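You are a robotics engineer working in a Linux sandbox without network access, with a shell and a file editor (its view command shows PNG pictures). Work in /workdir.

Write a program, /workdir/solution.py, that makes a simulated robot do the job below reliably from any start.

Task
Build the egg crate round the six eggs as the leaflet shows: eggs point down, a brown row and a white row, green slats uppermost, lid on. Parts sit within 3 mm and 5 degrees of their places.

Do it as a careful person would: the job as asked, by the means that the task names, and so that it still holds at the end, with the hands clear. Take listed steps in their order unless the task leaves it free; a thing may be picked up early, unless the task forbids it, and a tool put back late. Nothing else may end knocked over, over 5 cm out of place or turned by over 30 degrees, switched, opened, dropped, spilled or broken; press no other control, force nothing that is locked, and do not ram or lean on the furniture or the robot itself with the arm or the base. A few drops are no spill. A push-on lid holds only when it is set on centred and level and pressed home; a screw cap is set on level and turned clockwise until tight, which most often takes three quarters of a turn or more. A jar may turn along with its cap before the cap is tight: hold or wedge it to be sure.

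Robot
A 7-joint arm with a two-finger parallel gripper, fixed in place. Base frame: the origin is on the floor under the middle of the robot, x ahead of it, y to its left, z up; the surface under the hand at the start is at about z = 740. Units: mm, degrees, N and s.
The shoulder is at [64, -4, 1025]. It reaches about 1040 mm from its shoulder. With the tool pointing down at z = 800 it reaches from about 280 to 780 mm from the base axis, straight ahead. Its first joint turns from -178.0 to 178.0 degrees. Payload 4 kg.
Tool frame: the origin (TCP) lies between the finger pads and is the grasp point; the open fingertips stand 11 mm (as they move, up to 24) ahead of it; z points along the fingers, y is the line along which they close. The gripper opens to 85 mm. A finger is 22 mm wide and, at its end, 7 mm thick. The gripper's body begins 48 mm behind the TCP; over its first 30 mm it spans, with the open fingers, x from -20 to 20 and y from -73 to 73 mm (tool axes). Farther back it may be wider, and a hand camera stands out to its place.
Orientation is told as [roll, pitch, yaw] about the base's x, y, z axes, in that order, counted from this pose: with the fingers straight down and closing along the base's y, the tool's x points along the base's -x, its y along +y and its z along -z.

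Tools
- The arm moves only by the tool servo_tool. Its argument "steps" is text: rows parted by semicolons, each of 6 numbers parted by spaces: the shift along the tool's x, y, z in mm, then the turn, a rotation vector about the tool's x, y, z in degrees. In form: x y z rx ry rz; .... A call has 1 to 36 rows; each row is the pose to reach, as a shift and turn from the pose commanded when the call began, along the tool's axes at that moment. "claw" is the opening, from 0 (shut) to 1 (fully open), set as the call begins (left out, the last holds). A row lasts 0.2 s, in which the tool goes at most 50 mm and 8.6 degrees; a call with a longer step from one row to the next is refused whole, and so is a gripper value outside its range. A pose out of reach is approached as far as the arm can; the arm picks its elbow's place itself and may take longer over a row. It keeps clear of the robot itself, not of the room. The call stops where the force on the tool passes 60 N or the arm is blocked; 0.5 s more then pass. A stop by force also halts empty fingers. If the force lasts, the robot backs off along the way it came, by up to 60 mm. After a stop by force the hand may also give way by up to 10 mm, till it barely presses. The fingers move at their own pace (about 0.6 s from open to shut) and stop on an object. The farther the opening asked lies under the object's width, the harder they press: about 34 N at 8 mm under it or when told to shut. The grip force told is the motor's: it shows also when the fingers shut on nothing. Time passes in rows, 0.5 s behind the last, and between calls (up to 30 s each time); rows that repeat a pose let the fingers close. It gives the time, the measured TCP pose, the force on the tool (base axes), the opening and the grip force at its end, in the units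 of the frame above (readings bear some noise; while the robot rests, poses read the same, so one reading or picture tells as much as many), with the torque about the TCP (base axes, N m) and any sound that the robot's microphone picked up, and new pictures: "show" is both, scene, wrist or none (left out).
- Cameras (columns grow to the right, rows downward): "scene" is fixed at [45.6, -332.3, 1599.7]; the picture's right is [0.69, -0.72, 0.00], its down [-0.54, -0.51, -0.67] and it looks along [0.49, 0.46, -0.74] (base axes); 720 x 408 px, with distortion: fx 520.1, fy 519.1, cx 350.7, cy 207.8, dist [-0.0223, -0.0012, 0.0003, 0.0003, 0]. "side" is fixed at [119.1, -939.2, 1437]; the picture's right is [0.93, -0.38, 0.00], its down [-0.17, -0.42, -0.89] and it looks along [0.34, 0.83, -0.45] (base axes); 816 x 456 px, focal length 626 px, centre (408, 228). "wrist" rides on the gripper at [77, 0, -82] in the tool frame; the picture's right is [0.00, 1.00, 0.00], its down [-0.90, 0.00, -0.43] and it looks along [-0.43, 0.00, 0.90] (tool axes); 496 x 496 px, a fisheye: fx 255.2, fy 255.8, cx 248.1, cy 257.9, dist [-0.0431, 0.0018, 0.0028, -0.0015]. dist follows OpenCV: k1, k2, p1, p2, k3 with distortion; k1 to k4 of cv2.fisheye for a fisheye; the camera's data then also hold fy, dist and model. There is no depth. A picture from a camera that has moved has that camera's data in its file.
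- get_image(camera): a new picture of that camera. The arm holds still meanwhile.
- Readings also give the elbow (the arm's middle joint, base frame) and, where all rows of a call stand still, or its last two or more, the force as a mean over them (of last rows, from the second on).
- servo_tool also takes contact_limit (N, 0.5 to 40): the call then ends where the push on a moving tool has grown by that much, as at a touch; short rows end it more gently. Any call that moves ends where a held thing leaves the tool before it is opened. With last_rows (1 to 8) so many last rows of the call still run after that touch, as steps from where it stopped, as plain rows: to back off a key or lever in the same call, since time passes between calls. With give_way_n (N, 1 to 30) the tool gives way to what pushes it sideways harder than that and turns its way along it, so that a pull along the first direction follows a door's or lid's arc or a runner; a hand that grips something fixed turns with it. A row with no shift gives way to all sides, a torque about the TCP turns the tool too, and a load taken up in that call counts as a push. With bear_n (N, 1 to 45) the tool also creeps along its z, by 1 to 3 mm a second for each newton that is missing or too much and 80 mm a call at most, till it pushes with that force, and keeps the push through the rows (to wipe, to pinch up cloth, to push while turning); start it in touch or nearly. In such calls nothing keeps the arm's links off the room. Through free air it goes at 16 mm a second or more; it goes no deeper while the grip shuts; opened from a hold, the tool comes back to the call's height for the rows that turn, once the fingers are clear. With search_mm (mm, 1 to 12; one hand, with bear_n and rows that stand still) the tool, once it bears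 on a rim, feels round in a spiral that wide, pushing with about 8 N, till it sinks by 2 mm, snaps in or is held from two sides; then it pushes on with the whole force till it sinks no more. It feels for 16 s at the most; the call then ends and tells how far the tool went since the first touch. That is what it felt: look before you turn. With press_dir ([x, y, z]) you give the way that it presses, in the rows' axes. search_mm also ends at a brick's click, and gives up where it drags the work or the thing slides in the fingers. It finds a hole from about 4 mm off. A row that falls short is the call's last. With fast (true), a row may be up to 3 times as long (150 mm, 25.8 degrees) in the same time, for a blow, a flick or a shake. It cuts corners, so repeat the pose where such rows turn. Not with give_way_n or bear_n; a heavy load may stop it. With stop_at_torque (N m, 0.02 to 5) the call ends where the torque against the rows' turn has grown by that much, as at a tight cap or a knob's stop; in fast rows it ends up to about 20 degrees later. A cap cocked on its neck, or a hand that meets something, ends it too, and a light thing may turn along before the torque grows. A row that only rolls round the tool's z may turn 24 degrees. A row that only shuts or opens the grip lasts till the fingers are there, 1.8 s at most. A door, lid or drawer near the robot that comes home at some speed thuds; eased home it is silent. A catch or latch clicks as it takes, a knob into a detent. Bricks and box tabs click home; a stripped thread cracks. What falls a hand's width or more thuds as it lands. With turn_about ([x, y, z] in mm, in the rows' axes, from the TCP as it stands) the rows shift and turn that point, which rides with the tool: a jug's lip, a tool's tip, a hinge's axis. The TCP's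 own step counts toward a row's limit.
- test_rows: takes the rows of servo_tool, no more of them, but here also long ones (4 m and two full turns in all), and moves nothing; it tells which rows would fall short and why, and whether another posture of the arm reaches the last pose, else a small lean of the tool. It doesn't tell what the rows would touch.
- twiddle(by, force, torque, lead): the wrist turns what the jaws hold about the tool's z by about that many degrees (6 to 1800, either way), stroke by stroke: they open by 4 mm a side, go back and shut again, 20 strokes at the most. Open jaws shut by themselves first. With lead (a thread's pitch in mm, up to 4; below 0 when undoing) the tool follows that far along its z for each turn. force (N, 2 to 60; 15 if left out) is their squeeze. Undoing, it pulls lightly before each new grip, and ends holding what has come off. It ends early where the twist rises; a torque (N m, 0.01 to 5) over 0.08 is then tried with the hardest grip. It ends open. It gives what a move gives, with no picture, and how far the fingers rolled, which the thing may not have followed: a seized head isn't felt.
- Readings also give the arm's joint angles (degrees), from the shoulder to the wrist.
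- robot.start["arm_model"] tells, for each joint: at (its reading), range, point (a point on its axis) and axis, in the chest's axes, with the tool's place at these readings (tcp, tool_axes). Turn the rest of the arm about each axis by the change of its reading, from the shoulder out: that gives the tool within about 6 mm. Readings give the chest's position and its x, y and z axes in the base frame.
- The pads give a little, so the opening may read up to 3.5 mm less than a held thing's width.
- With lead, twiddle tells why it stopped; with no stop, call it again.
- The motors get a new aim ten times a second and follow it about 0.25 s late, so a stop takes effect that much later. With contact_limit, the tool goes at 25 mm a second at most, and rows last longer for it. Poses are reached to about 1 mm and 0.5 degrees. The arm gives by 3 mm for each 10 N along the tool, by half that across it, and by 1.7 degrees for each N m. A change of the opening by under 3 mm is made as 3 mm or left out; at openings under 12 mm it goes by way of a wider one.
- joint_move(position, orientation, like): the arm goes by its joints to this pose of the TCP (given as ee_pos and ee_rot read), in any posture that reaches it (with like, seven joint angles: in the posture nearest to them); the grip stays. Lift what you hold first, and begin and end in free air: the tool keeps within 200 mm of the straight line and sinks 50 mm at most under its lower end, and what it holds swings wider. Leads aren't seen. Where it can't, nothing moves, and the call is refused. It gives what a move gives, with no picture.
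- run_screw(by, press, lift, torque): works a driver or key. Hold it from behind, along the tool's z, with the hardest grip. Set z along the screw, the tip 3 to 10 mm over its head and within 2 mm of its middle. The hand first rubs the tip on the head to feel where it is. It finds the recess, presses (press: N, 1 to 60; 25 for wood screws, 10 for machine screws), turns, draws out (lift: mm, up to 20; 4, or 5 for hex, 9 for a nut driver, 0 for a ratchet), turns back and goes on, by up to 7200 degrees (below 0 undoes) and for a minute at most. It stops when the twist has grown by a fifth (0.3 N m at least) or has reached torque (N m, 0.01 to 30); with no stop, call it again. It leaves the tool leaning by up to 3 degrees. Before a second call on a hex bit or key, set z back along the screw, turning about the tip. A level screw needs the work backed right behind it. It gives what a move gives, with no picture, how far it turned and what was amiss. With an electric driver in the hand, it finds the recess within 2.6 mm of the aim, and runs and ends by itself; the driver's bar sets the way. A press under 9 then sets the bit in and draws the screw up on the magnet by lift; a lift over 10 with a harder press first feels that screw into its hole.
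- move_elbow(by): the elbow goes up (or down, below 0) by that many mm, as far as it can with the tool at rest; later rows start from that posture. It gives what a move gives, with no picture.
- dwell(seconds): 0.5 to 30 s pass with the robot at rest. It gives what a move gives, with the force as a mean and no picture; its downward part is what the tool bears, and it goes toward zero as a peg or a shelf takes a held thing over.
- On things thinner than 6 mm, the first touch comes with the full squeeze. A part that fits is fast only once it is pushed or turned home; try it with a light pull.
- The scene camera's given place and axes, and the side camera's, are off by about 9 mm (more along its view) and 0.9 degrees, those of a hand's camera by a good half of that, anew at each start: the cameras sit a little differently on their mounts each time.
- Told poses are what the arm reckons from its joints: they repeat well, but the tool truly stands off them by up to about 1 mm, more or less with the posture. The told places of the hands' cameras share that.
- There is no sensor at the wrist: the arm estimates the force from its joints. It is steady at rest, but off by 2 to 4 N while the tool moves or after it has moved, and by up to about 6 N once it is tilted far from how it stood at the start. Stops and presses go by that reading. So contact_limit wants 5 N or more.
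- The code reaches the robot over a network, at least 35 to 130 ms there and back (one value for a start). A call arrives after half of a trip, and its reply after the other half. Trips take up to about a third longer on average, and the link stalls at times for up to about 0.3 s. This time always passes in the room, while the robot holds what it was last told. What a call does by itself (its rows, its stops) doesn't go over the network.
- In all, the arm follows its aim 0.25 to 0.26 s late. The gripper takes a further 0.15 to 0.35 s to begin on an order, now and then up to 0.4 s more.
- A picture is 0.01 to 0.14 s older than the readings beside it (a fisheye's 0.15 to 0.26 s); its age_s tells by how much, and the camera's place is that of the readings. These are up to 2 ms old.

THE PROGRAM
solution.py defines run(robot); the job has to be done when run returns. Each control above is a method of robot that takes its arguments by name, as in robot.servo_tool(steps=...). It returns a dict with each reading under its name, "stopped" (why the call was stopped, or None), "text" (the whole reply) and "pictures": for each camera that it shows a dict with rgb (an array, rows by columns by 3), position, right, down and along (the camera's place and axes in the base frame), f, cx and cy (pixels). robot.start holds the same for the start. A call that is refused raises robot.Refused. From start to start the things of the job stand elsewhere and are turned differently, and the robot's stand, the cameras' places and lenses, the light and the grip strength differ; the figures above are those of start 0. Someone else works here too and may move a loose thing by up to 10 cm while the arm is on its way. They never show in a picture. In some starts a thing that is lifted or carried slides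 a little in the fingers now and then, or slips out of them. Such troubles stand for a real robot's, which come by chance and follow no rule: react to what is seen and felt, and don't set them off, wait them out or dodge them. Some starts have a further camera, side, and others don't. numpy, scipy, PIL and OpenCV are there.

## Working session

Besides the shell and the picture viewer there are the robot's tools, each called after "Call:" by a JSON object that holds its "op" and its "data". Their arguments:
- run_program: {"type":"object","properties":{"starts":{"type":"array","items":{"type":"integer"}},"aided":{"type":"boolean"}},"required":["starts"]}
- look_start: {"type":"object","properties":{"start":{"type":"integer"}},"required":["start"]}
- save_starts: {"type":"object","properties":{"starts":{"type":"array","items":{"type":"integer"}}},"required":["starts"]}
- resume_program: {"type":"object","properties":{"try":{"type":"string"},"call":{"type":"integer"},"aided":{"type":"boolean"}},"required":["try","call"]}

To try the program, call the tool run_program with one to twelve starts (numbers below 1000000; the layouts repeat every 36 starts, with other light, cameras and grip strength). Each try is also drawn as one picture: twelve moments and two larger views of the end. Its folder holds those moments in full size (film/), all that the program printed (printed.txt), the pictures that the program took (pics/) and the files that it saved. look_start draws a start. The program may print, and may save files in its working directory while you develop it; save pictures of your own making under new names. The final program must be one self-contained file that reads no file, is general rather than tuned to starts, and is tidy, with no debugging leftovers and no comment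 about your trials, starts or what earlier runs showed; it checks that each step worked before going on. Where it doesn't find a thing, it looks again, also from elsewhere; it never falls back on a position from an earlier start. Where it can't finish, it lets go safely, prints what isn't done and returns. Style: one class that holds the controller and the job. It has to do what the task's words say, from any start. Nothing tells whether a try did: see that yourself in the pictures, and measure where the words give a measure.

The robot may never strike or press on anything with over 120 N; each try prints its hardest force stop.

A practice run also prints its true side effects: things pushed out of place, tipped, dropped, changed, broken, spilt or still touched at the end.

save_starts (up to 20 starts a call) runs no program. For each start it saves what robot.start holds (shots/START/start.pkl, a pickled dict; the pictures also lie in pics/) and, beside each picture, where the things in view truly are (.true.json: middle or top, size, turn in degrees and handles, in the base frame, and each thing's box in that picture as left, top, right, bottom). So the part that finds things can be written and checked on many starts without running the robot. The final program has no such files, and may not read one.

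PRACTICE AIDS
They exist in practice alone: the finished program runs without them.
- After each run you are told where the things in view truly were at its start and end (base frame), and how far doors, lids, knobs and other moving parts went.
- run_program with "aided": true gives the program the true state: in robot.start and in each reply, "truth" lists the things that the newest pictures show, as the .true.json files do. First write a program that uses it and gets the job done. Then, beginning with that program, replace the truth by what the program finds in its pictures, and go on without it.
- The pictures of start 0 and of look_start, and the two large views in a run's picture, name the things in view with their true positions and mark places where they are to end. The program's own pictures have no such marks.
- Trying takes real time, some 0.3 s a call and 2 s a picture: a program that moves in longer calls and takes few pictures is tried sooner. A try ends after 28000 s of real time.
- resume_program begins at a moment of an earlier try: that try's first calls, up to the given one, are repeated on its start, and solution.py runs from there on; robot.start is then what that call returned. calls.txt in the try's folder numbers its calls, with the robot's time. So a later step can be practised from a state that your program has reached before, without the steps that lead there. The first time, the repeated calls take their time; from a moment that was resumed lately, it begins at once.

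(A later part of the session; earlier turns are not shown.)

```bash
cd /workdir && sed -n 400,750p src/c_job.py
```

```text
    def draw_frame_near(self):
        """Slides the frame toward the robot by a post, if the arm would not reach over its far side."""
        far = self.frame.pose @ shift(0, 60, 100) @ grip_pose(0, 15, 15, 6)
        if stretch(far) > REACH - 5:
            way = turn(z=bearing(far))[:2, 0] * (REACH - 15 - stretch(far))
            self.slide(self.frame, shift(88, -60) @ grip_pose(0, POST_TOP - 14, 0, 20), 34, way)

    def draw_rack_near(self, rack):
        """Slides a rack a little toward the robot by the nearest part in it."""
        first = min(self.members(rack)[1:], key=lambda part: part.pose[1, 3])
        grip = self.choose_grip(first)
        if grip is None:
            raise RuntimeError(f'the {rack.name} is out of reach')
        self.slide(rack, inv(rack.pose) @ self.pick_pose(first, *grip), 18, -38 * rack.pose[:2, 1])

    def draw_lid_near(self):
        """Slides the lid under a fingertip to the table's near side and along it, until its handle is within reach."""
        lid = self.lid
        x, y = lid.pose[:2, 3]
        path = [(u - x, 10) for u in np.arange(x - 20, 365, -10)]
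        turning = path[-1] if path else (0, 0)
        path += [(turning[0], v) for v in range(0, -200, -10)]
        goal = next((way for way in path if self.choose_lid_grip(shift(*way) @ lid.pose, 15)), path[-1])
        yaw = bearing(lid.pose) + 180 - heading(lid.pose)
        inside = 1 / np.abs(turn(z=yaw)[:2, 0] / [87, 59]).max()
        touches = [turn(z=yaw) @ grip_pose(inside, LID_THICKNESS + 11 * np.sin(np.radians(lean)), lean, 0)
                   for lean in range(15, 65, 5)]
        touch = next((t for t in touches if stretch(shift(z=45) @ lid.pose @ t) < REACH - 10), touches[-1])
        dbg('SLIDE lid', goal, lid.pose[:3, 3], heading(lid.pose), np.degrees(np.arccos(-touch[2, 2])))
        self.hover(lid, lambda: shift(z=45) @ lid.pose @ touch, claw=0)
        pressed = shift(z=-5) @ lid.pose @ touch
        self.creep(pressed)
        dbg('  pressed', step_between(pressed, self.tool()), self.reply['ft_force'])
        if goal[1] < 10:
            self.creep(shift(*turning) @ pressed, row=10)
        self.creep(shift(*goal) @ pressed, row=10)
        dbg('  dragged', step_between(self.aim, self.tool()), self.reply['ft_force'])
        lid.pose = shift(*goal) @ lid.pose
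        self.withdraw()
        self.locate(lid)

    # ------------------------------------------------------------ setting things in

    def tool_at(self, place, height):
        """The tool pose that holds the held thing this high over its place in the frame."""
        return self.frame.pose @ shift(z=height) @ place @ inv(self.held.pose)

    def height_over(self, place):
        return (self.where(self.held) - self.frame.pose @ place)[2, 3]

    def wiggle(self, centre, radius):
        """Slides the held thing round a spiral and back to its middle, so that it finds its way in."""
        angles = np.radians(36 * np.arange(1, 26))
        radii = radius * np.minimum(0.4 + angles / (3 * np.pi), 1)
        self.send([shift(r * np.cos(a), r * np.sin(a)) @ centre for r, a in zip(radii, angles)] + [centre] * 2)

    def work_in(self, place, rim):
        """Lowers the held thing past a rim in short steps, wiggling it wherever it bears on something."""
        height, end, radii = rim + 1.5, rim - 7, [1.0, 1.6, 2.4, 3.2]
        self.move(self.tool_at(place, height))
        while True:
            goal = max(height - 4, end)
            self.creep(self.tool_at(place, goal))
            height = self.height_over(place)
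            dbg('work', round(goal, 1), 'at', step_between(self.frame.pose @ shift(z=goal) @ place, self.where(self.held)), 'F', self.reply['ft_force'], self.reply['torque'])
            if height - goal > 1.2:
                if not radii:
                    raise RuntimeError('it does not go in')
                self.wiggle(self.tool_at(place, height - 2), radii.pop(0))
                height = self.height_over(place)
                dbg('wiggled', height)
            elif goal == end:
                return

    def thread_in(self, place, rim):
        """Dips one end of the held slat into its slot, draws it home lengthwise, and brings the other end down.

        The end that passes the rim feels for its slot from side to side.
        """
        length = 2 * self.held.model.high[:, 0].max()

        def pose(along, side, first, second):
            pitch = turn(y=np.degrees((first - second) / length))
            return self.tool_at(place @ shift(along, side, (first + second) / 2) @ pitch, rim)

        feel = [(1.5 * np.sin(np.radians(45 * i)), height) for i, height in enumerate(np.linspace(3, -4.5, 33))]
        self.move(pose(1.2, 0, 3, 6))
        self.send([pose(1.2, side, height, 6) for side, height in feel]
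                  + [pose(-0.2, side, -4.5, height) for side, height in feel])

    def lower(self, place, height, slack=4):
        """Lowers the held thing to this height over its place, or till it stands."""
        for _ in range(3):
            self.creep(self.tool_at(place, height), contact_limit=12)
            dbg('down', step_between(self.frame.pose @ place, self.where(self.held)), self.reply['ft_force'])
            if self.height_over(place) < max(height, 0) + slack:
                return
            dbg('CAUGHT', self.held.name, self.height_over(place))
            self.wiggle(self.tool_at(place, self.height_over(place) - 1), 0.8)
        raise RuntimeError('it does not go down')

    def check_grip(self, view, looseness=IN_HAND):
        """Measures how the held thing sits in the fingers. Only of the lid is enough seen to follow a slide."""
        looseness, spreads = (SLID, WIDE) if self.held is self.lid else (looseness, NARROW)
        found = self.measure(self.held, [view], looseness, spreads=spreads)
        if found.share < 0.25:
            raise RuntimeError('it does not sit in the fingers as it should')
        self.put(self.held, found.pose, view.tool)

    def sight(self, place, height):
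        """Holds the thing over its place and measures both in one picture."""
        view = self.hover(self.frame, lambda: self.tool_at(place, height))
        self.check_grip(view, IN_HAND if self.held.model is EGG else CARRIED)

    def peer(self, point):
        """Rises clear of the frame and takes a picture of it with the camera straight over one of its points."""
        high = shift(z=self.table + 125 - self.aim[2, 3]) @ self.aim
        way = carry(self.frame.pose, point) - (high @ self.mount)[:3, 3]
        self.move(within_reach(high), within_reach(shift(*way[:2]) @ high), pace=25)
        view = self.look()
        if self.refit(self.frame, view) is None:
            raise RuntimeError('the frame is not where it stood')
        return view

    def leave(self, opening):
        """Lets go of the thing at its place. It counts as fallen until it has been seen there."""
        thing = self.held
        self.release(opening)
        thing.parent, thing.pose, thing.fallen = self.frame, thing.place, True

    def tick_off(self, thing):
        thing.parent, thing.pose, thing.fallen, thing.done = self.frame, thing.place, False, True

    def put_back(self):
        """Stands the held thing on a free spot of the table, or in its nest."""
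        thing = self.held
        goal = min(self.rests(thing)[0], key=lambda goal: strain(goal @ inv(thing.pose)))
        self.put_down(goal, thing.width + 10)
        thing.pose, thing.fallen = self.level(thing.pose), False
        if thing.model is EGG:
            thing.parent, thing.pose = thing.home

    # ------------------------------------------------------------ dividers and slats

    def pick_pose(self, part, lean, roll, along):
        """The tool pose for gripping a part that stands, tipped sideways by roll."""
        tipped = self.where(part) @ shift(z=4) @ turn(x=roll) @ shift(z=-4)
        return tipped @ grip_pose(along, part.top - 11, lean, part.width)

    def choose_grip(self, part):
        """The mildest lean, roll and place along the part with which the arm reaches it."""
        rolls = (0, 4, 8) if part.parent else (0,)
        grips = [(lean, roll, part.along) for roll in rolls for lean in range(15, part.steepest + 1, 5)]
        grips += [(lean, roll, part.model.high[:, 0].max() - 35) for roll in rolls for lean in range(15, 46, 5)]
        return next((grip for grip in grips if stretch(shift(z=45) @ self.pick_pose(part, *grip)) < REACH - 1), None)

    def take(self, part):
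        """Takes a part that stands in its rack or on the table. Returns whether the grip is fit for setting it in."""
        rack = part.parent
        if not rack and heading(part.pose) > 0:
            part.pose = part.pose @ turn(z=180)
        if rack and self.choose_grip(part) is None:
            self.draw_rack_near(rack)
        if self.choose_grip(part) is None:
            raise RuntimeError('it is out of reach')
        lean, roll, along = grip = self.choose_grip(part)
        dbg('GRIP', part.name, grip)
        for height in (40,) if rack else (25, 15):
            def above():
                return shift(z=height) @ self.pick_pose(part, *grip)

            if rack:
                found = self.measure(part, [self.hover(rack, above, claw=18 / FULL_OPENING)], IN_SLOT)
            else:
                self.travel(above(), claw=18 / FULL_OPENING)
                found = self.measure(part, [self.look()], STANDING, spreads=WIDE)
            if found.share < 0.4:
                part.fallen = True
                raise RuntimeError('it is not where it stood')
            self.put(part, found.pose)
        pick = self.pick_pose(part, *grip)
        self.put(part, pick @ inv(grip_pose(along, part.top - 11, lean, part.width)))
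        up = self.where(part)[:3, 2]
        self.move(shift(*15 * up) @ pick)
        self.seize(part, pick, part.width)
        self.move(shift(*14 * up) @ pick, shift(*14 * up) @ shift(z=31) @ pick, pace=15)
        self.check_grip(self.look())
        return along == part.along

    def check_part(self, part):
        """Makes sure, in a picture from the side, that a part sits at its place."""
        part.fallen = True
        inward = 1 if inv(part.place)[1, 3] > 0 else -1
        view = self.peer(carry(part.place, [-20, 70 * inward, 0]))
        found = self.measure(part, [view], SET_IN, self.frame.pose @ part.place, WIDE)
        dbg('LEFT', part.name, found.change, found.share, found.count); dbg_truth(self, view)
        if found.share < 0.35 or norm(found.change[:2]) > 2.8 or found.change[2] > 4:
            raise RuntimeError('it does not sit at its place')
        self.tick_off(part)

    def set_part(self, part):
        if part.parent is self.frame:
            return self.check_part(part)
        if not self.take(part):
            self.put_back()
            self.take(part)
        place = part.place
        rim = part.rim - place[2, 3]
        self.sight(place, 100 - place[2, 3])
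        self.sight(place, rim + 8)
        if part.rim == POST_TOP:
            self.thread_in(place, rim)
        else:
            self.work_in(place, rim)
        self.lower(place, part.gap or -2, 2.5 if part.gap else 4)
        self.leave(12)
        self.check_part(part)

    # ------------------------------------------------------------ eggs

    def egg_grip(self, egg):
        """The grip, and the egg's pose at its place, for fingers that close along a diagonal of the cell.

        The hand leans no more than reach demands, and never toward a post.
        """
        x, y = egg.place[:2, 3]
        places = [shift(x, y, EGG_FOOT) @ turn(z=facing) for facing in (-135, -45, 45, 135)]
        places = [p for p in places if x == 0 or (p[0, 0] * x < 0 and p[1, 0] * y < 0)]
        for lean in range(0, 31, 6):
            slant = np.sin(np.radians(lean))
            grip = shift(z=EGG_WAIST) @ DOWN @ turn(y=lean) @ shift(z=6 - 11 * slant - tip_length(egg.width))
            place = min(places, key=lambda p: stretch(self.frame.pose @ p @ grip))
            if max(stretch(shift(z=65) @ self.facing_robot(egg) @ grip),
                   stretch(shift(z=95) @ self.frame.pose @ place @ grip)) < REACH - 3:
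                dbg('GRIP', egg.name, lean, heading(place))
                return grip, place
        raise RuntimeError('it is out of reach')

    def facing_robot(self, egg):
        pose = shift(*self.where(egg)[:3, 3])
        return pose @ turn(z=bearing(pose) + 180)

    def seize_egg(self, egg, pick):
        """Grips an egg gently by its waist and lifts it."""
        self.move(shift(z=20) @ pick)
        self.seize(egg, pick, egg.width)
        self.move(shift(z=65) @ pick, pace=15)
        self.check_grip(self.look())

    def take_egg(self, egg):
        egg.grip, egg.place = self.egg_grip(egg)
        view = self.hover(self.tray, lambda: shift(z=45) @ self.facing_robot(egg) @ egg.grip, claw=58 / FULL_OPENING)
        found = self.measure(egg, [view], (2, 2, 0.2, 0.01, 0.01, 0.01))
        if found.share < 0.35:
            egg.fallen = True
            raise RuntimeError('it is not in its nest')
        self.put(egg, found.pose)
        self.put(egg, self.facing_robot(egg))
        self.seize_egg(egg, self.where(egg) @ egg.grip)

    def seat_egg(self, egg):
        """Presses the held egg lightly into its hole and lets go."""
        self.sight(egg.place, 35)
        self.move(self.tool_at(egg.place, 12))
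        self.lower(egg.place, -2.5, slack=8)
        self.leave(egg.width + 7)

    def set_egg(self, egg):
        """Brings an egg to its cell, if it is not there, and seats it anew while it leans."""
        if egg.parent is not self.frame:
            self.take_egg(egg)
            self.sight(egg.place, 95)
            self.seat_egg(egg)
        for most in (1.9, 2.2, 2.5, 3, 90):
            egg.fallen, egg.done = True, False
            view = self.peer(egg.place[:3, 3])
            found = self.measure(egg, [view], LEANING, self.frame.pose @ egg.place)
            dbg('LEFT', egg.name, found.change, '|%.1f|' % norm(found.change[3:]), found.share, found.count); dbg_truth(self, view)
            if found.share < 0.4:
                raise RuntimeError('it does not sit at its place')
            if norm(found.change[3:]) < most:
                return self.tick_off(egg)
            dbg('REDO', egg.name, norm(found.change[3:]))
            self.put(egg, found.pose)
            self.travel(shift(z=70) @ found.pose @ egg.grip, claw=54 / FULL_OPENING)
            self.seize_egg(egg, found.pose @ egg.grip)
            self.seat_egg(egg)

    # ------------------------------------------------------------ the lid

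    def lid_grip(self, lean, skew, along):
        return shift(along) @ turn(z=skew) @ grip_pose(0, 10 + 11 * np.sin(np.radians(lean)), lean, self.lid.width)

    def choose_lid_grip(self, pose, margin=5):
        """The mildest lean, skew and place along the handle with which the arm reaches a lid at this pose."""
        grips = sorted(product(range(15, 36, 5), range(-25, 26, 5), (0, 10)), key=lambda grip: np.abs(grip).sum())
        return next((grip for grip in grips if stretch(shift(z=50) @ pose @ self.lid_grip(*grip)) < REACH - margin), None)

    def take_lid(self):
        """Lifts the lid by its handle; fingers that come askew turn it as they shut."""
        lid = self.lid
        lid.pose = min(lid.pose, lid.pose @ turn(z=180), key=lambda pose: stretch(pose @ self.lid_grip(30, 0, 0)))
        if self.choose_lid_grip(lid.pose) is None:
            self.draw_lid_near()
        if self.choose_lid_grip(lid.pose) is None:
            raise RuntimeError('it is still out of reach')
        lean, skew, along = self.choose_lid_grip(lid.pose)
        dbg('GRIP lid', lean, skew, along)
        grip = self.lid_grip(lean, skew, along)
        self.hover(lid, lambda: shift(z=50) @ lid.pose @ grip, claw=50 / FULL_OPENING)
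        pick = lid.pose @ grip
        self.move(shift(z=28) @ pick)
        lid.pose = pick @ inv(self.lid_grip(lean, 0, along))
        self.seize(lid, pick, lid.width)
        self.move(shift(z=50) @ pick, pace=15)
        self.check_grip(self.look())

    def set_lid(self, lid):
        if lid.parent is self.frame:
            return self.press_lid()
        self.take_lid()
        self.sight(lid.place @ shift(x=130), 45)
        self.move(self.tool_at(lid.place, 32))
        self.check_grip(self.look())
        self.work_in(lid.place, PEG_TOP - LID_SEAT)
        self.lower(lid.place, -2, slack=8)
        self.leave(lid.width + 14)
        self.withdraw(30)
        self.press_lid()

    def press_lid(self):
        """Presses on the handle with the shut fingers; their height tells whether the lid is home."""
        lid = self.lid
        top = self.frame.pose @ lid.place @ grip_pose(0, HANDLE_TOP, 0, 0)
        lid.fallen = True
        self.travel(shift(z=30) @ top, claw=0)
        self.move(shift(z=15) @ top)
        self.creep(shift(z=-12) @ top)
        proud = (self.tool() - top)[2, 3]
        dbg('pressed', step_between(top, self.tool()), self.reply['ft_force'])
        self.withdraw(60)
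        view = self.watch(self.frame, 330)
        found = self.measure(lid, [view], SET_IN, self.frame.pose @ lid.place, WIDE)
        dbg('LEFT', lid.name, found.change, found.share, found.count); dbg_truth(self, view)
        if abs(proud) > 3 or found.share < 0.5:
            raise RuntimeError('it does not sit at its place')
        self.tick_off(lid)
```

```bash
cd /workdir && cat src/c_lost.py src/d_end.py src/z_dev.py; cat e2.py
```

```text
    # ------------------------------------------------------------ finding what has fallen

    def views_round(self, spot):
        """Three pictures of a spot. The hand stays over the table and in front of the leaflet."""
        over = shift(min(spot[0], 740), np.clip(spot[1], -170, 740), self.table)
        yaw = bearing(over)
        leans = sorted(range(0, 60, 5), key=lambda lean: abs(lean - 20 - (spot[0] - over[0, 3]) / 10))
        views = []
        for offset in (-95, -110, 250), (-5, 0, 250), (-95, 110, 250):
            poses = [self.viewpoint(carry(over @ turn(z=yaw), offset), 0, yaw - 180, lean) for lean in leans]
            self.travel(within_reach(min(poses, key=lambda pose: norm((within_reach(pose) - pose)[:3, 3]))))
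            views.append(self.look())
        return views

    def mask_known(self, thing, views):
        """Masks in the views all edges that belong to other things."""
        others = self.others(thing)
        for view in views:
            camera = inv(view.tool @ self.mount)
            solids = [(model, camera @ pose) for model, pose in others]
            tracks = [edge_tracks(view, egg_outline(inv(pose)[:3, 3]) if model is EGG else model, pose,
                                  [solid for solid in solids if solid[1] is not pose], 1) for model, pose in solids]
            for pixel in np.concatenate([track.pixels for track in tracks]):
                cv2.circle(view.mask, np.rint(pixel).astype(int).tolist(), 2, 0, -1)
        return views

    def guesses(self, thing, views, spot, span):
        """Poses round a spot, likeliest first, at which the views show something like the thing."""
        shots = [(view, view.tool @ self.mount, [(view.hand, view.tool)]) for view in views]
        if thing.model is EGG:
            line = np.linspace(-span, span, 101)
            points = np.array([(spot[0] + x, spot[1] + y, self.table + z) for x in line for y in line for z in (22, 38, 56)])
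            likeness = egg_likeness(shots, points, thing.colour)
            for other in self.eggs:
                likeness[(other is not thing) & (norm(points - carry(self.where(other), [0, 0, EGG_WAIST])) < 36)] = 0
            dbg('  blob', points[likeness.argmax()], likeness.max())
            return [shift(*point) @ shift(z=-EGG_MIDDLE) for point in apart(points[np.argsort(-likeness)], 45, 4)]
        rolls = (0, 8, -8) if thing is self.lid else (0, 50, -50, 90)
        attitudes = [shift(z=z) @ turn(y=pitch) @ turn(x=roll) @ shift(z=-thing.pivot)
                     for z, pitch, roll in product(range(0, 100, 6), (0, 7, -7, 15, -15, 23, -23), rolls)
                     if span < 200 or (pitch == 0 and roll in (0, 90) and z < 40)]
        attitudes = [pose for pose in attitudes if carry(pose, thing.model.points)[:, 2].min() > -4]
        found = search(shots, [tipped(thing.model, pose) for pose in attitudes], shift(*spot[:2], self.table), span, 90, 3)
        dbg('  sweep', sorted([round(float(f.score), 2) for f in found])[::-1][:20:3])
        return [found[i].pose @ attitudes[i] for i in np.argsort([-f.score for f in found])[:12]]

    def fit_fallen(self, thing, views, guesses):
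        """The best fit, free in all directions, from these guesses, each also turned over."""
        def best(poses, count, spreads=WIDE, looseness=FALLEN_EGG if thing.model is EGG else FALLEN):
            fits = [self.measure(thing, views, looseness, pose, spreads, FAINT) for pose in poses]
            return sorted(fits, key=lambda found: -found.share * min(found.count, 100))[:count]

        if thing.model is EGG:
            turns = [turn(z=yaw) @ turn(y=tilt) for tilt in (45, 100) for yaw in range(0, 360, 60)] + [turn(), turn(y=180)]
        else:
            turns = [turn(x=roll) for roll in ((0,) if thing is self.lid else (0, 25, -25))]
        fits = best(guesses, 2)
        fits = best([turned(thing, found.pose, rotation) for found in fits for rotation in turns], 4)
        for count in (2, 1):
            fits = best([found.pose for found in fits], count, NARROW)
        found = fits[0]
        if thing.model is EGG or thing is self.lid:
            return found
        middle = carry(found.pose, [0, 0, thing.pivot])
        if abs(found.pose[2, 1]) > 0.96 and abs(found.pose[2, 0]) < 0.05 and middle[2] < self.table + 7:
            flat = self.level(shift(*middle) @ turn(z=heading(found.pose)), thing.width / 2) @ turn(x=90)
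            found = best([flat @ shift(z=-thing.pivot)], 1, NARROW, FLAT)[0]
        ways_up = [found.pose, turned(thing, found.pose, turn(x=180))]
        dbg('  ways up', [(round(float(f.share), 3), f.pose[:3, 2]) for f in best(ways_up, 2, (1,), FIXED)])
        return best(ways_up if thing.notched else [max(ways_up, key=lambda pose: pose[2, 2])], 1, (1,), FIXED)[0]

    def search_round(self, thing, spot, likely):
        """Looks for a thing round a spot, trying the likely poses first. Returns its pose, or None."""
        views = self.mask_known(thing, self.views_round(spot))
        dbg_drop(self, thing, views)
        found = self.fit_fallen(thing, views, likely)
        if found.share < 0.65 or found.count < 60:
            found = self.fit_fallen(thing, views, [found.pose] + self.guesses(thing, views, spot, 120))
        if found.share > 0.35 and norm(found.pose[:2, 3] - spot[:2]) > 80:
            found = self.fit_fallen(thing, self.mask_known(thing, self.views_round(found.pose[:3, 3])), [found.pose])
        dbg_found(self, thing, found, views)
        return found.pose if found.share > 0.48 and found.count > 40 else None

    def search_everywhere(self, thing):
        for x in (476, 580, 390):
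            guesses = self.guesses(thing, self.mask_known(thing, self.overview(x)), (620, 280), 560)
            for spot in apart(np.array(guesses)[:, :3, 3], 100, 3):
                pose = self.search_round(thing, spot, [min(guesses, key=lambda guess: norm(guess[:3, 3] - spot))])
                if pose is not None:
                    return pose
        raise RuntimeError('it is not to be seen')

    def refind(self, thing):
        """Finds a thing that may have fallen. It no longer counts as fallen if it stands as it should somewhere."""
        last = self.where(thing)
        stands = [(parent, pose) for parent, pose in ((self.frame, thing.place), thing.home) if parent]
        pose = self.search_round(thing, last[:3, 3], [last] + [parent.pose @ pose for parent, pose in stands])
        pose = self.search_everywhere(thing) if pose is None else pose
        thing.parent, thing.pose = None, pose
        for parent, place in stands:
            if matches(thing, pose, parent.pose @ place):
                thing.parent, thing.pose, thing.fallen = parent, place, False
        if thing.fallen and thing.model is not EGG and matches(thing, pose, self.level(pose)):
            thing.pose = self.level(pose) @ turn(z=180 * (heading(pose) > 0))
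            thing.fallen = thing is not self.lid and not self.easy_to_take(thing, thing.pose)
        dbg('FOUND at', thing.parent and thing.parent.name, thing.fallen)

    # ------------------------------------------------------------ setting right what has fallen

    def in_the_way(self, tool, opening, solids):
        """Whether the open hand would meet the table or a solid on its way to this pose."""
        hand = hand_model(round(opening))
        near = tool @ shift(z=-APPROACH)
        poses = [tool, tool @ shift(z=-APPROACH / 2)] + [shift(z=z) @ near for z in (0, 20, 45)]
        solids = [solid for solid in solids if norm(solid[1][:2, 3] - tool[:2, 3]) < 380]
        return (carry(tool, corners(hand))[:, 2].min() < self.table - 1.5
                or any(meet(hand, model, inv(pose) @ place) for pose in poses for model, place in solids))

    def easy_to_take(self, part, pose):
        pick = pose @ grip_pose(part.along, part.top - 11, 15, part.width)
        return strain(pick) < 1 and not self.in_the_way(pick, 18, self.others(part))

    def rests(self, thing):
        """Where a thing can be set down: poses upright, on end and lying. Eggs go to their nests."""
        yaws = [turn(z=yaw) for yaw in range(0, 360, 30)]
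        if thing.model is EGG:
            upright = [self.tray.pose @ thing.home[1] @ yaw for yaw in yaws]
            return upright, [], [turned(thing, pose, turn(y=tilt)) for pose in upright for tilt in (90, -90)]
        taken = np.concatenate([carry(pose, model.points) for model, pose in self.others(thing)])
        spots = [shift(x, y, self.table) for x in (360, 400, 440) for y in range(-100, 560, 80)]
        room = [norm((taken - spot[:3, 3])[:, :2]).min() for spot in spots]
        spots = [spot for spot, r in zip(spots, room) if r > min(130, max(room) - 10)][-8:]
        upright = [spot @ yaw for spot in spots for yaw in yaws]

        def tipped_over(height, *rotations):
            return [shift(z=height) @ pose @ r @ shift(z=-thing.pivot) for pose in upright for r in rotations]

        return ([pose for pose in upright if abs(wrap(heading(pose) + 90, 180)) < 35],
                tipped_over(thing.model.high[:, 0].max(), turn(y=90), turn(y=-90)), tipped_over(9, turn(x=90), turn(x=-90)))

    def ways(self, thing, pose, goals):
        """Grips and goals, easiest first, for bringing a thing from a pose to one of the goals."""
        others = self.others(thing)
        grips = egg_grips(pose) if thing.model is EGG else part_grips(thing)
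        grips = [(strain(pose @ grip.tool), grip) for grip in grips]
        ways = [(max(first, strain(goal @ grip.tool)), grip, goal) for first, grip in grips if first < 1 for goal in goals]
        for _, grip, goal in sorted((way for way in ways if way[0] < 1), key=lambda way: way[0] + way[1].drawback):
            if grip.free is None:
                grip.free = not self.in_the_way(pose @ grip.tool, grip.opening, others + [(thing.model, pose)])
            if grip.free and not self.in_the_way(goal @ grip.tool, grip.opening, others):
                yield grip, goal

    def plan(self, thing):
        """The next grip and goal on the way to standing a thing upright.

        A part that lies flat can be gripped by its edges only. It is stood on end,
        where its faces are free; that needs a grip that is known to be square.
        """
        pose = thing.pose
        upright, on_end, lying = self.rests(thing)
        square = abs(pose[2, 1]) > 0.9999

        @lru_cache(None)
        def leads_on(goal):
            return next(self.ways(thing, np.array(goal), upright), None)

        ways = chain(self.ways(thing, pose, upright),
                     (way for way in self.ways(thing, pose, lying if thing.model is EGG else on_end)
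                      if (square or not way[0].by_edges) and leads_on(tuple(map(tuple, way[1])))),
                     self.ways(thing, pose, lying))
        for way in ways:
            return way
        raise RuntimeError('it cannot be gripped where it lies')

    def put_down(self, goal, opening):
        """Stands the held thing at the goal, eases off, lets go and backs away."""
        put = goal @ inv(self.held.pose)
        self.travel(shift(z=15) @ put, HIGH)
        self.creep(shift(z=-2.5) @ put, contact_limit=12)
        dbg('set down', step_between(put, self.tool()), self.reply['ft_force'])
        self.move(shift(z=(self.tool() - put)[2, 3]) @ put)
        dbg('eased', step_between(put, self.tool()), self.reply['ft_force'])
        self.held.fallen = True
        self.release(opening)
        self.move(within_reach(self.aim @ shift(z=-APPROACH)), pace=15)

    def set_right(self, thing):
        """Grips a fallen part or egg anew until it stands upright, on the table or in its nest."""
        for _ in range(6):
            if thing.model is EGG:
                thing.pose = tilted_about_y(thing.pose)
            grip, goal = self.plan(thing)
            dbg_plan(self, thing, grip, goal)
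            self.travel(thing.pose @ grip.tool @ shift(z=-APPROACH), HIGH, claw=grip.opening / FULL_OPENING)
            found = self.measure(thing, [self.look()], AS_FOUND, tone=FAINT)
            if found.share < 0.3 and found.count > 15:
                raise RuntimeError('it is not where it lay')
            thing.pose = found.pose
            self.move(thing.pose @ grip.tool @ shift(z=-APPROACH / 2))
            self.seize(thing, thing.pose @ grip.tool, grip.width, 3)
            self.withdraw(30)
            self.put_down(goal, grip.opening)
            if thing.model is EGG or abs(goal[2, 0]) < 0.5:
                self.rise()
                self.grip(0)
                self.refind(thing)
            if not thing.fallen:
                return
        raise RuntimeError('it does not stay upright')
    # ------------------------------------------------------------ the whole job

    def recover(self, thing):
        """After a step that went wrong: frees the hand, finds what the step needs and stands it upright."""
        self.rise()
        if self.held:
            self.put_back()
            self.rise()
        self.grip(0)
        self.unwind()
        if thing is not self.lid or self.frame.pose is None:
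            self.locate(self.frame)
        source = thing.home[0] or thing
        if not source.fallen:
            self.locate(source)
        if thing.fallen:
            self.refind(thing)
        if thing.fallen and thing is not self.lid:
            self.set_right(thing)
            self.unwind()

    def attempt(self, step, thing):
        """Brings a thing to its place, trying again when something goes wrong."""
        dbg('=====', thing.name, self.reply['time_s'])
        for tries in range(8):
            try:
                if tries:
                    self.recover(thing)
                if thing.parent is not self.frame:
                    self.draw_frame_near()
                return step(thing)
            except RuntimeError as trouble:
                dbg('TROUBLE', thing.name, trouble, self.reply['time_s'], self.reply['ee_pos']); dbg_after(self, thing)
                print(f'The {thing.name}: {trouble}.')
        raise RuntimeError(f'the {thing.name} could not be set in')

    def build(self):
        for tries in range(3, 0, -1):
            try:
                self.survey()
                break
            except RuntimeError as trouble:
                dbg('TROUBLE survey', trouble)
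                if tries == 1:
                    raise
                print(f'Looking again: {trouble}.')
        steps = [(self.set_part, self.dividers), (self.set_egg, 2 * self.eggs), (self.set_part, self.slats),
                 (self.set_lid, [self.lid])]
        for step, things in steps:
            for thing in things:
                self.attempt(step, thing)

    def give_up(self, reason):
        """Puts down what is held, takes the hand away and tells what is not done."""
        missing = [t.name for t in self.dividers + self.eggs + self.slats + [self.lid] if not t.done]
        print(f'Stopped: {reason}. Not set in: {", ".join(missing)}.')
        dbg('FAILED', reason)
        try:
            if self.held:
                self.withdraw()
                self.put_back()
            self.withdraw(120)
        except RuntimeError as trouble:
            print(f'The hand could not be cleared: {trouble}.')


def run(robot):
    job = EggCrate(robot)
    try:
        job.build()
        print('The crate is built and its lid is on.')
    except RuntimeError as trouble:
        job.give_up(trouble)


import pickle as _pk, os as _os
np.set_printoptions(suppress=True, linewidth=200, precision=2)
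_log = open('dbg.txt', 'w'); _n = [0, 0, 0]
def dbg(*a, level=1):
    print(*[round(float(x), 2) if isinstance(x, (float, np.floating)) else x for x in a], file=_log, flush=True)
def dbg_call(job):
    _n[2] += 1
    r = job.reply
    if r['stopped']: dbg('STOPPED', r['stopped'], r['ee_pos'], r['ft_force'], r['grip_width'], 't', r['time_s'])
    for l in r['text'].split('\n'):
        if 'sound' in l or 'hear' in l or 'microphone' in l: dbg('SOUND', l, 't', r['time_s'])
def dbg_view(job, view, reply):
    _n[0] += 1; view.n = _n[0]; view.rgb = reply['pictures']['wrist']['rgb']
    tr = view.truth = reply.get('truth')
    if tr and job.held is not None:
        m = job.held.model; c = carry(job.where(job.held, view.tool), [0, 0, m.high[:, 2].max() / 2])
        t = min(tr, key=lambda t: norm(np.array(t.get('centre', [0, 0, 0])) - c))
        dbg('  TRUTH', t['name'], 'off', (np.array(t['centre']) - c) @ job.where(job.held, view.tool)[:3, :3], 'tilt', t.get('tilt'), 'w', job.reply['grip_width'], 't', job.reply['time_s'])
def dbg_fit(job, thing, shots, pose, r):
    if not _log: return
    dbg('  fit', _n[1] + 1, 'view', shots[0][0].n, thing.name, r.numbers, 'share %.2f/%d' % (r.share, r.count))
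    if len(shots) > 1: return
    for view, model, camera, solids in shots:
        _n[1] += 1
        v = Record(**{k: x for k, x in vars(view).items() if k not in ('image', 'rgb', 'mask')})
        if not _os.path.exists('view%04d.png' % view.n): cv2.imwrite('view%04d.png' % view.n, view.rgb[..., ::-1])
        _pk.dump((thing.name, v, model, camera @ pose, [(Record(low=m.low, high=m.high), p) for m, p in solids], job.mount), open('fit%04d.pkl' % _n[1], 'wb'))
def dbg_truth(job, view):
    out = []
    for t in view.truth or []:
        c = carry(inv(job.frame.pose), t['centre'])
        if abs(c[0]) < 100 and abs(c[1]) < 72 and 'frame' not in t['name']: out.append('%s %.1f %.1f %.1f t%s' % (t['name'], *c, t.get('tilt')))
    if out: dbg('   IN', '; '.join(out))
def dbg_state(job, name, **more):
    _pk.dump(({k: v for k, v in vars(job).items() if k not in ('robot', 'views', 'reply')}, more), open(name, 'wb'))
def dbg_after(job, thing):
    for cam in ('scene',):
        r = job.robot.get_image(camera=cam)
        for t in r.get('truth') or []:
            if t['name'].split()[-1] == thing.name.split()[-1]: dbg('   after', t['name'], t['centre'], t.get('yaw'), t.get('tilt'))
_drops = []
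def dbg_drop(job, thing, views):
    _drops.append(0)
    vs = [Record(**{k: x for k, x in vars(v).items() if k != 'image'}) for v in views]
    dbg_state(job, 'drop%d.pkl' % len(_drops), views=vs, index=[i for i, t in enumerate(job.things) if t is thing][0], truth=[t for v in views for t in v.truth or []])
def dbg_found(job, thing, found, views):
    c = carry(found.pose, [0, 0, 28.2 if thing.model is EGG else 16 if thing is job.lid else thing.pivot])
    tr = [t for v in views for t in v.truth or [] if thing.name.split()[-1] in t['name'] and 'frame' not in t['name']]
    t = min(tr, key=lambda t: norm(c - t['centre'])) if tr else dict(centre=c * 0, tilt=None)
    dbg('FOUND', thing.name, 'drop%d' % len(_drops), '%.2f/%d' % (found.share, found.count), c.round(), 'tilt %.0f pitch %.0f' % (np.degrees(np.arccos(np.clip(found.pose[2, 2], -1, 1))), np.degrees(np.arcsin(np.clip(found.pose[2, 0], -1, 1)))), '| err', (c - t['centre']).round(1), 'tilt', t['tilt'], 't', job.reply['time_s'])
def dbg_plan(job, thing, grip, goal):
    a, b = thing.pose @ grip.tool, goal @ grip.tool
    d = lambda p: '(yaw %.0f tilt %.0f cam %.1f strain %.2f)' % (tool_yaw(p), np.degrees(np.arccos(-p[2, 2])), p[2, 0], strain(p))
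    dbg('PLAN', 'edges' if grip.by_edges else 'faces', 'w %.0f/%.0f' % (grip.width, grip.opening), d(a), '->', d(b), goal[:3, 3].round(), 'up', goal[2, :3].round(1), 't', job.reply['time_s'])
from off import *
from multiprocessing import Pool
def job(path):
    j,th,views,tr=load(path); t0=time.time()
    spot=j.where(th)[:3,3]
    j.mask_known(th,views); t1=time.time()
    g=j.guesses(th,views,spot,120); t2=time.time()
    f=j.fit_fallen(th,views,g); t3=time.time()
    c=carry(f.pose,[0,0,28.2 if th.model is EGG else th.pivot])
    key=th.name.split()[-1]
    t=min([t for t in tr if key in t['name'] and 'frame' not in t['name']] or [dict(centre=[0,0,0],tilt=0,yaw=0)],key=lambda t:norm(c-t['centre']))
    out=''
    if th is not j.lid:
        th.parent=None; th.pose=tilted_about_y(f.pose) if th.model is EGG else f.pose
        try:
            grip,goal=j.plan(th); a,b=th.pose@grip.tool,goal@grip.tool
            d = lambda p: '(y%.0f t%.0f s%.2f)' % (tool_yaw(p), np.degrees(np.arccos(-p[2, 2])), strain(p))
            out=' '.join(map(str,('edges' if grip.by_edges else 'faces','%.0f/%.0f d%.2f'%(grip.width,grip.opening,grip.drawback),d(a),d(b),goal[:2,3].round(),goal[2,:3].round())))
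        except RuntimeError as e: out=str(e)
    print(path[9:-4],th.name,'%.2f/%d'%(f.share,f.count),c.round(),'tilt %.0f'%np.degrees(np.arccos(f.pose[2,2])),'p%.0f'%np.degrees(np.arcsin(f.pose[2,0])),'| err',c-t['centre'],t['tilt'],'T %.0f %.0f %.0f'%(t2-t1,t3-t2,time.time()-t3),out,flush=True)
    return draw(j,th,views[1],f.pose,100,1 if len(sys.argv)>2 else 2)
if __name__=='__main__':
    P=sorted(sum([glob.glob('runs/'+a) for a in sys.argv[1:]],[]))
    with Pool(2) as p: ims=p.map(job,P,1)
    mont(ims,8,'v/m.png')
```

```bash
cd /workdir && cat off.py sub.py x4.py st.sh ov.py; ls runs | tail -60; ls runs/*/drop*.pkl
```

```text
import os; os.environ['OMP_NUM_THREADS']='1'
import sys,pickle,glob,time,types
from mont import mont
S=types.ModuleType('S'); src=''.join(open('/workdir/src/'+f).read() for f in ('a_core.py','b_models.py','c_job.py','c_lost.py','d_end.py'))
S.dbg=lambda *a,**k: VERB and print(*a); VERB=False
for n in 'dbg_fit dbg_view dbg_call dbg_truth dbg_drop dbg_found dbg_plan'.split(): setattr(S,n,lambda *a,**k:None)
exec(src,S.__dict__); globals().update({k:v for k,v in vars(S).items() if not k.startswith('__')})
np.set_printoptions(suppress=True,linewidth=170,precision=1)
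def load(path):
    st,m=pickle.load(open(path,'rb'))
    j=EggCrate.__new__(EggCrate); vars(j).update(st); j.reply=None
    for t in j.things:
        if 'egg' in t.name and 'tray' not in t.name: t.model=EGG
        t.notched="divider" in t.name
        if 'rack' in t.name: t.model=rack_model(165,5) if 'long' in t.name else rack_model(109,6)
    for v in m['views']: v.image=cv2.GaussianBlur(v.rgb.astype(np.float32),(0,0),0.6); v.mask=np.ones((496,496),np.uint8)
    return j,j.things[m['index']],m['views'],m['truth']
def draw(j,th,v,pose,size=130,scale=2):
    im=cv2.resize(np.ascontiguousarray(v.rgb[...,::-1]),None,fx=scale,fy=scale,interpolation=cv2.INTER_CUBIC)
    T=inv(v.tool@j.mount)@pose
    m=egg_outline(inv(T)[:3,3]) if th.model is EGG else th.model
    v2=Record(**{**vars(v),'mask':np.ones((496,496),np.uint8)})
    t=edge_tracks(v2,m,T,[],1)
    for p in t.pixels[::2]: cv2.circle(im,tuple(np.rint(((p+0.5)*scale-0.5)*16).astype(int).tolist()),16,(255,60,0),-1,cv2.LINE_AA,4)
    c=project(v,carry(T,[0,0,15]))*scale
    return cv2.getRectSubPix(im,(2*size*scale,2*size*scale),(float(c[0]),float(c[1])))
def sub(path, pairs):
    s=open(path).read()
    for a,b in pairs:
        assert s.count(a)==1,(a,s.count(a))
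        s=s.replace(a,b)
    open(path,'w').write(s)

def run(robot):
    j=EggCrate(robot)
    j.survey()
    rng=np.random.default_rng(int(abs(robot.start['ee_pos'][0])*10))
    picks=[j.slats[int(rng.integers(0,2))], j.dividers[int(rng.integers(1,3))], j.eggs[int(rng.integers(6))], j.slats[int(rng.integers(2,4))], j.slats[int(rng.integers(4,6))], j.dividers[0]]
    for k,p in enumerate(picks):
        try:
            if p.model is EGG: j.take_egg(p); j.move(shift(*rng.uniform(-6,6,2),-rng.uniform(10,40))@j.aim)
            else:
                j.take(p)
                h=rng.choice([0,15,40,75])
                d=np.r_[rng.uniform(-3,3,2) if h<30 else rng.uniform(-40,40,2),h]
                j.move(within_reach(shift(*d)@j.aim@turn(y=rng.uniform(-6,6),x=rng.uniform(-4,4))))
            j.release(p.width+12); p.fallen=True
            j.withdraw(); j.grip(0); j.locate(p.home[0])
            vs=j.views_round(p)
            tr=[t for v in vs for t in v.truth]
            for v in vs: del v.image
            dbg_state(j,'drop%d.pkl'%k,views=vs,index=[i for i,t in enumerate(j.things) if t is p][0],truth=tr)
            p.pose=None
        except RuntimeError as e:
            dbg('TROUBLE',e); j.held=None; p.parent=p.pose=None; j.grip(60); j.withdraw()
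for d in runs/$1_start*; do echo "## ${d#runs/}"; grep -E 'TROUBLE|SOUND|FAILED|SLIDE|LATE|MOVED|CAUGHT|FOUND' $d/dbg.txt | sed 's/; the commanded pose is now the measured one//' | cut -c1-${2:-130} | uniq -w 40; done
import sys
from dev import *
# ov.py run scale cols n[,n..] ...
run,scale,cols=sys.argv[1],float(sys.argv[2]),int(sys.argv[3])
mont([overlay([loadfit(run,int(n)) for n in a.rstrip('f').split(',')],scale,(0,0,496,420) if a.endswith('f') else None) for a in sys.argv[4:]],cols,'v/m.png')
004_start0
005_start0
006_start0
007_start1
007_start2
007_start3
007_start4
007_start5
007_start6
008_start4
009_start4
010_start4
011_start4
012_start12
012_start13
012_start22
012_start4
013_start0
013_start1
013_start12
013_start13
013_start14
013_start2
013_start3
013_start5
013_start6
013_start7
014_start13
014_start14
014_start3
015_start10
015_start11
015_start15
015_start8
015_start9
016_start18
016_start2
016_start22
016_start8
017_start44
017_start45
017_start46
017_start47
017_start51
017_start52
017_start53
017_start54
017_start55
017_start56
017_start57
017_start59
018_start56
019_start54
019_start59
020_start45
020_start47
020_start56
021_start45
021_start47
021_start56
runs/015_start11/drop0.pkl
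runs/015_start11/drop1.pkl
runs/015_start11/drop2.pkl
runs/015_start11/drop3.pkl
runs/015_start11/drop4.pkl
runs/015_start11/drop5.pkl
runs/015_start15/drop0.pkl
runs/015_start15/drop1.pkl
runs/015_start15/drop2.pkl
runs/015_start15/drop3.pkl
runs/015_start9/drop0.pkl
runs/015_start9/drop1.pkl
runs/015_start9/drop2.pkl
runs/015_start9/drop3.pkl
runs/017_start47/drop1.pkl
runs/017_start52/drop1.pkl
runs/017_start55/drop1.pkl
```

View /workdir/start0/pics/000_scene.png

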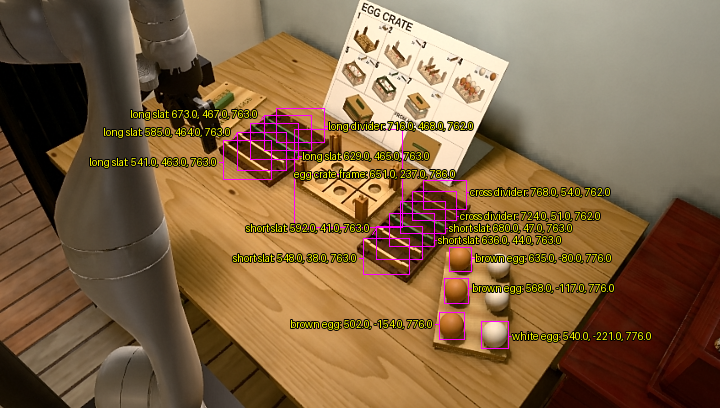

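View /workdir/v/m.png

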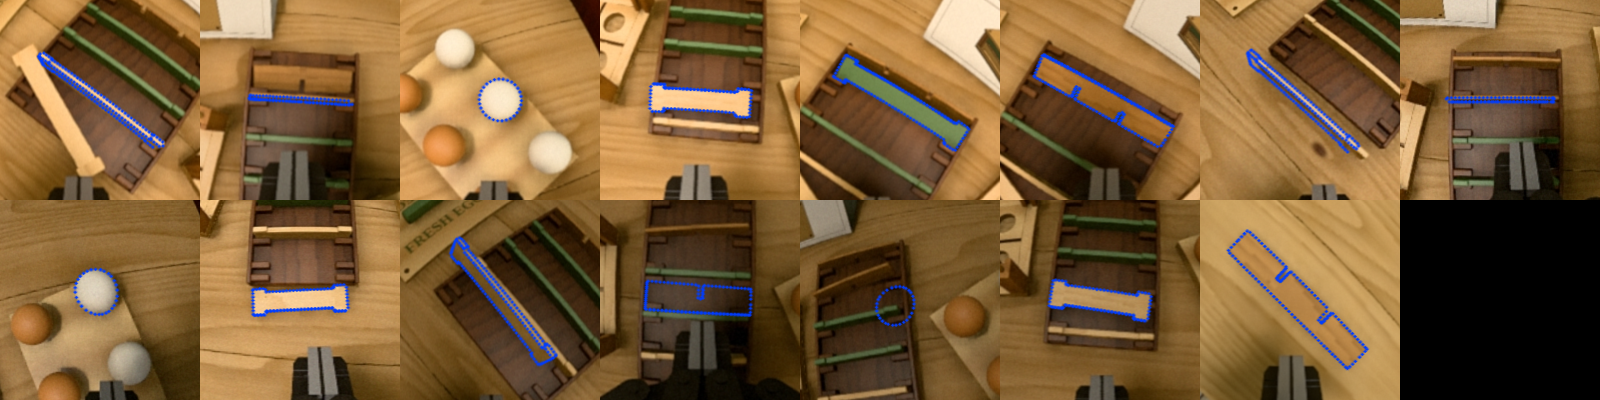

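```bash
cd /workdir && time python3 e2.py '015*/drop*' '017*52/drop*' 2>&1 | cut -c1-230
```

```text
start11/drop1 cross divider 0.65/187 [716.  46. 760.] tilt 18 p-17 | err [-0.5  0.8 -2.1] 0 T 7 2 0 it cannot be gripped where it lies
start11/drop0 long plain slat 0.98/65 [590. 465. 763.] tilt 3 p-0 | err [1.9 0.1 0. ] 6 T 9 2 0 faces 6/24 d0.08 (y-85 t3 s0.88) (y-120 t0 s0.46) [360. 380.] [0. 0. 1.]
start11/drop2 white egg 0.93/139 [ 541. -169.  777.] tilt 15 p14 | err [68.3 28.   0.5] 0 T 0 1 0 faces 43/59 d0.01 (y149 t0 s0.31) (y-173 t15 s0.34) [ 543. -170.] [0. 0. 1.]
start11/drop3 short plain slat 0.81/629 [569.  53. 763.] tilt 75 p2 | err [ 0.9 -0.7  0. ] 90 T 6 2 1 it cannot be gripped where it lies
start11/drop4 long green slat 0.78/784 [700. 472. 760.] tilt 71 p-0 | err [0.2 0.5 1.6] 122 T 9 3 0 it cannot be gripped where it lies
start11/drop5 long divider 0.79/901 [701. 471. 762.] tilt 118 p-0 | err [ 1.7  0.2 -1. ] 122 T 9 3 1 it cannot be gripped where it lies
start15/drop0 long plain slat 0.64/806 [484. 482. 756.] tilt 6 p-1 | err [-1.7 14.3  0.7] 0 T 9 3 0 faces 6/24 d0.08 (y-86 t6 s0.80) (y-120 t0 s0.55) [360. 300.] [0. 0. 1.]
start15/drop2 white egg 0.87/119 [ 800. -145.  777.] tilt 22 p-20 | err [ 18.7 -74.    1.2] 0 T 0 1 0 faces 43/59 d0.02 (y-171 t10 s0.94) (y177 t32 s0.74) [ 797. -148.] [0. 0. 1.]
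start15/drop1 cross divider 0.58/231 [704.  64. 766.] tilt 10 p-8 | err [-1.   5.   3.9] 0 T 7 2 0 it cannot be gripped where it lies
start15/drop3 short plain slat 0.71/631 [500.  45. 742.] tilt 90 p0 | err [ 1.7 -0.  -0.6] 90 T 6 3 1 it cannot be gripped where it lies
start9/drop0 long plain slat 0.78/562 [542. 512. 769.] tilt 22 p4 | err [-0.4 -0.2  0.4] 23 T 9 2 0 faces 6/24 d0.38 (y-93 t29 s0.96) (y-120 t15 s0.61) [360. 540.] [0. 0. 1.]
start9/drop1 cross divider 0.43/321 [634.  46. 773.] tilt 86 p-12 | err [-72.5  -8.9   4.1] 7 T 7 2 0 it cannot be gripped where it lies
start9/drop2 brown egg 0.53/93 [675.   2. 754.] tilt 45 p-44 | err [ 33.9  75.1 -21.2] 8 T 0 1 0 faces 44/60 d0.06 (y147 t0 s0.56) (y-101 t45 s0.81) [641. -72.] [0. 0. 1.]
start9/drop3 short plain slat 0.80/652 [566.  52. 762.] tilt 81 p-1 | err [ 1.2  0.4 -0.7] 90 T 7 3 1 edges 22/31 d0.53 (y-94 t32 s0.77) (y180 t30 s0.24) [360.  -5.] [0. 1. 0.]
start52/drop1 long divider 0.72/938 [374. 300. 741.] tilt 90 p0 | err [ 0.6 -0.6 -0.5] 90 T 10 3 2 edges 28/46 d0.38 (y-90 t30 s0.48) (y180 t30 s0.33) [400. 234.] [0. 1. 0.]
real	1m13.202s
user	2m18.988s
sys	0m0.883s
```

```bash
cd /workdir && for d in runs/*; do if [ -f $d/dbg.txt ]; then grep -H -E -B0 'STOPPED.*(left|slip|lost)|slipped|SOUND' $d/dbg.txt | cut -c1-260 | head -4; fi; done; grep -h -A3 "after" runs/021_start45/dbg.txt | head
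```

```text
runs/011_start4/dbg.txt:STOPPED stopped in row 6: the held thing left the tool; the commanded pose is now the measured one [539.8, 431.2, 888.9] [-0.4, 0.9, -0.9] 0.0 t 382.9
runs/012_start4/dbg.txt:STOPPED stopped in row 1: the held thing left the tool; the commanded pose is now the measured one [486.2, 471.7, 836.5] [-1.5, 0.4, -1.1] 0.0 t 355.0
runs/013_start0/dbg.txt:STOPPED stopped in row 6: the held thing left the tool; the commanded pose is now the measured one [568.8, -116.4, 856.8] [-0.3, -1.7, 0.1] 38.0 t 214.2
--
runs/013_start0/dbg.txt:STOPPED stopped in row 5: the held thing left the tool; the commanded pose is now the measured one [547.7, 32.1, 824.3] [-1.9, -0.2, 0.7] 0.0 t 393.5
runs/013_start13/dbg.txt:STOPPED stopped in row 5: the held thing left the tool; the commanded pose is now the measured one [534.8, 465.0, 821.3] [0.6, -0.7, 1.4] 0.0 t 356.1
runs/013_start14/dbg.txt:STOPPED stopped in row 3: the held thing left the tool; the commanded pose is now the measured one [432.2, 706.4, 801.2] [0.5, -0.1, -0.9] 0.0 t 612.0
runs/013_start2/dbg.txt:STOPPED stopped in row 5: the held thing left the tool; the commanded pose is now the measured one [608.2, 457.0, 822.9] [1.0, -1.1, -1.3] 0.0 t 494.7
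--
runs/013_start2/dbg.txt:STOPPED stopped in row 6: the held thing left the tool; the commanded pose is now the measured one [628.2, 38.5, 827.5] [1.0, -0.3, -0.1] 0.0 t 567.4
runs/015_start10/dbg.txt:SOUND heard: thud t 111.2
runs/015_start15/dbg.txt:SOUND heard: thud t 102.1
runs/017_start55/dbg.txt:STOPPED stopped in row 9: the held thing left the tool; the commanded pose is now the measured one [635.7, 59.0, 888.3] [-0.4, 0.5, 0.0] 38.0 t 354.0
runs/017_start55/dbg.txt:TROUBLE white egg it has slipped out of the fingers 354.0 [635.7, 59.0, 888.3]
runs/019_start59/dbg.txt:STOPPED stopped in row 2: the held thing left the tool; the commanded pose is now the measured one [644.8, 280.5, 832.0] [2.1, -1.2, 0.2] 37.2 t 865.2
runs/019_start59/dbg.txt:TROUBLE it has slipped out of the fingers
runs/021_start45/dbg.txt:STOPPED stopped in row 6: the held thing left the tool; the commanded pose is now the measured one [705.2, 23.2, 831.7] [0.1, -0.6, -0.7] 0.0 t 141.0
runs/021_start45/dbg.txt:TROUBLE cross divider it has slipped out of the fingers 141.0 [705.2, 23.2, 831.7]
   after long divider [632.0, 241.0, 760.0] -86.0 0
   after cross divider [704.0, 52.0, 762.0] -89.0 1
   after cross divider [749.0, 52.0, 762.0] -89.0 0
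move [705.18  23.21 876.69] -89 err [-0.15  0.22 -0.25 -0.    0.1  -0.  ] st 667 t 142.8
move [535.35  43.84 960.24] -175 err [-0.11  0.45  0.32  0.17 -0.07 -0.09] st 435 t 148.3
  fit 39 view 22 short rack [ 0.01  0.3  -0.26 -0.06  0.   -0.05] share 0.84/953
```

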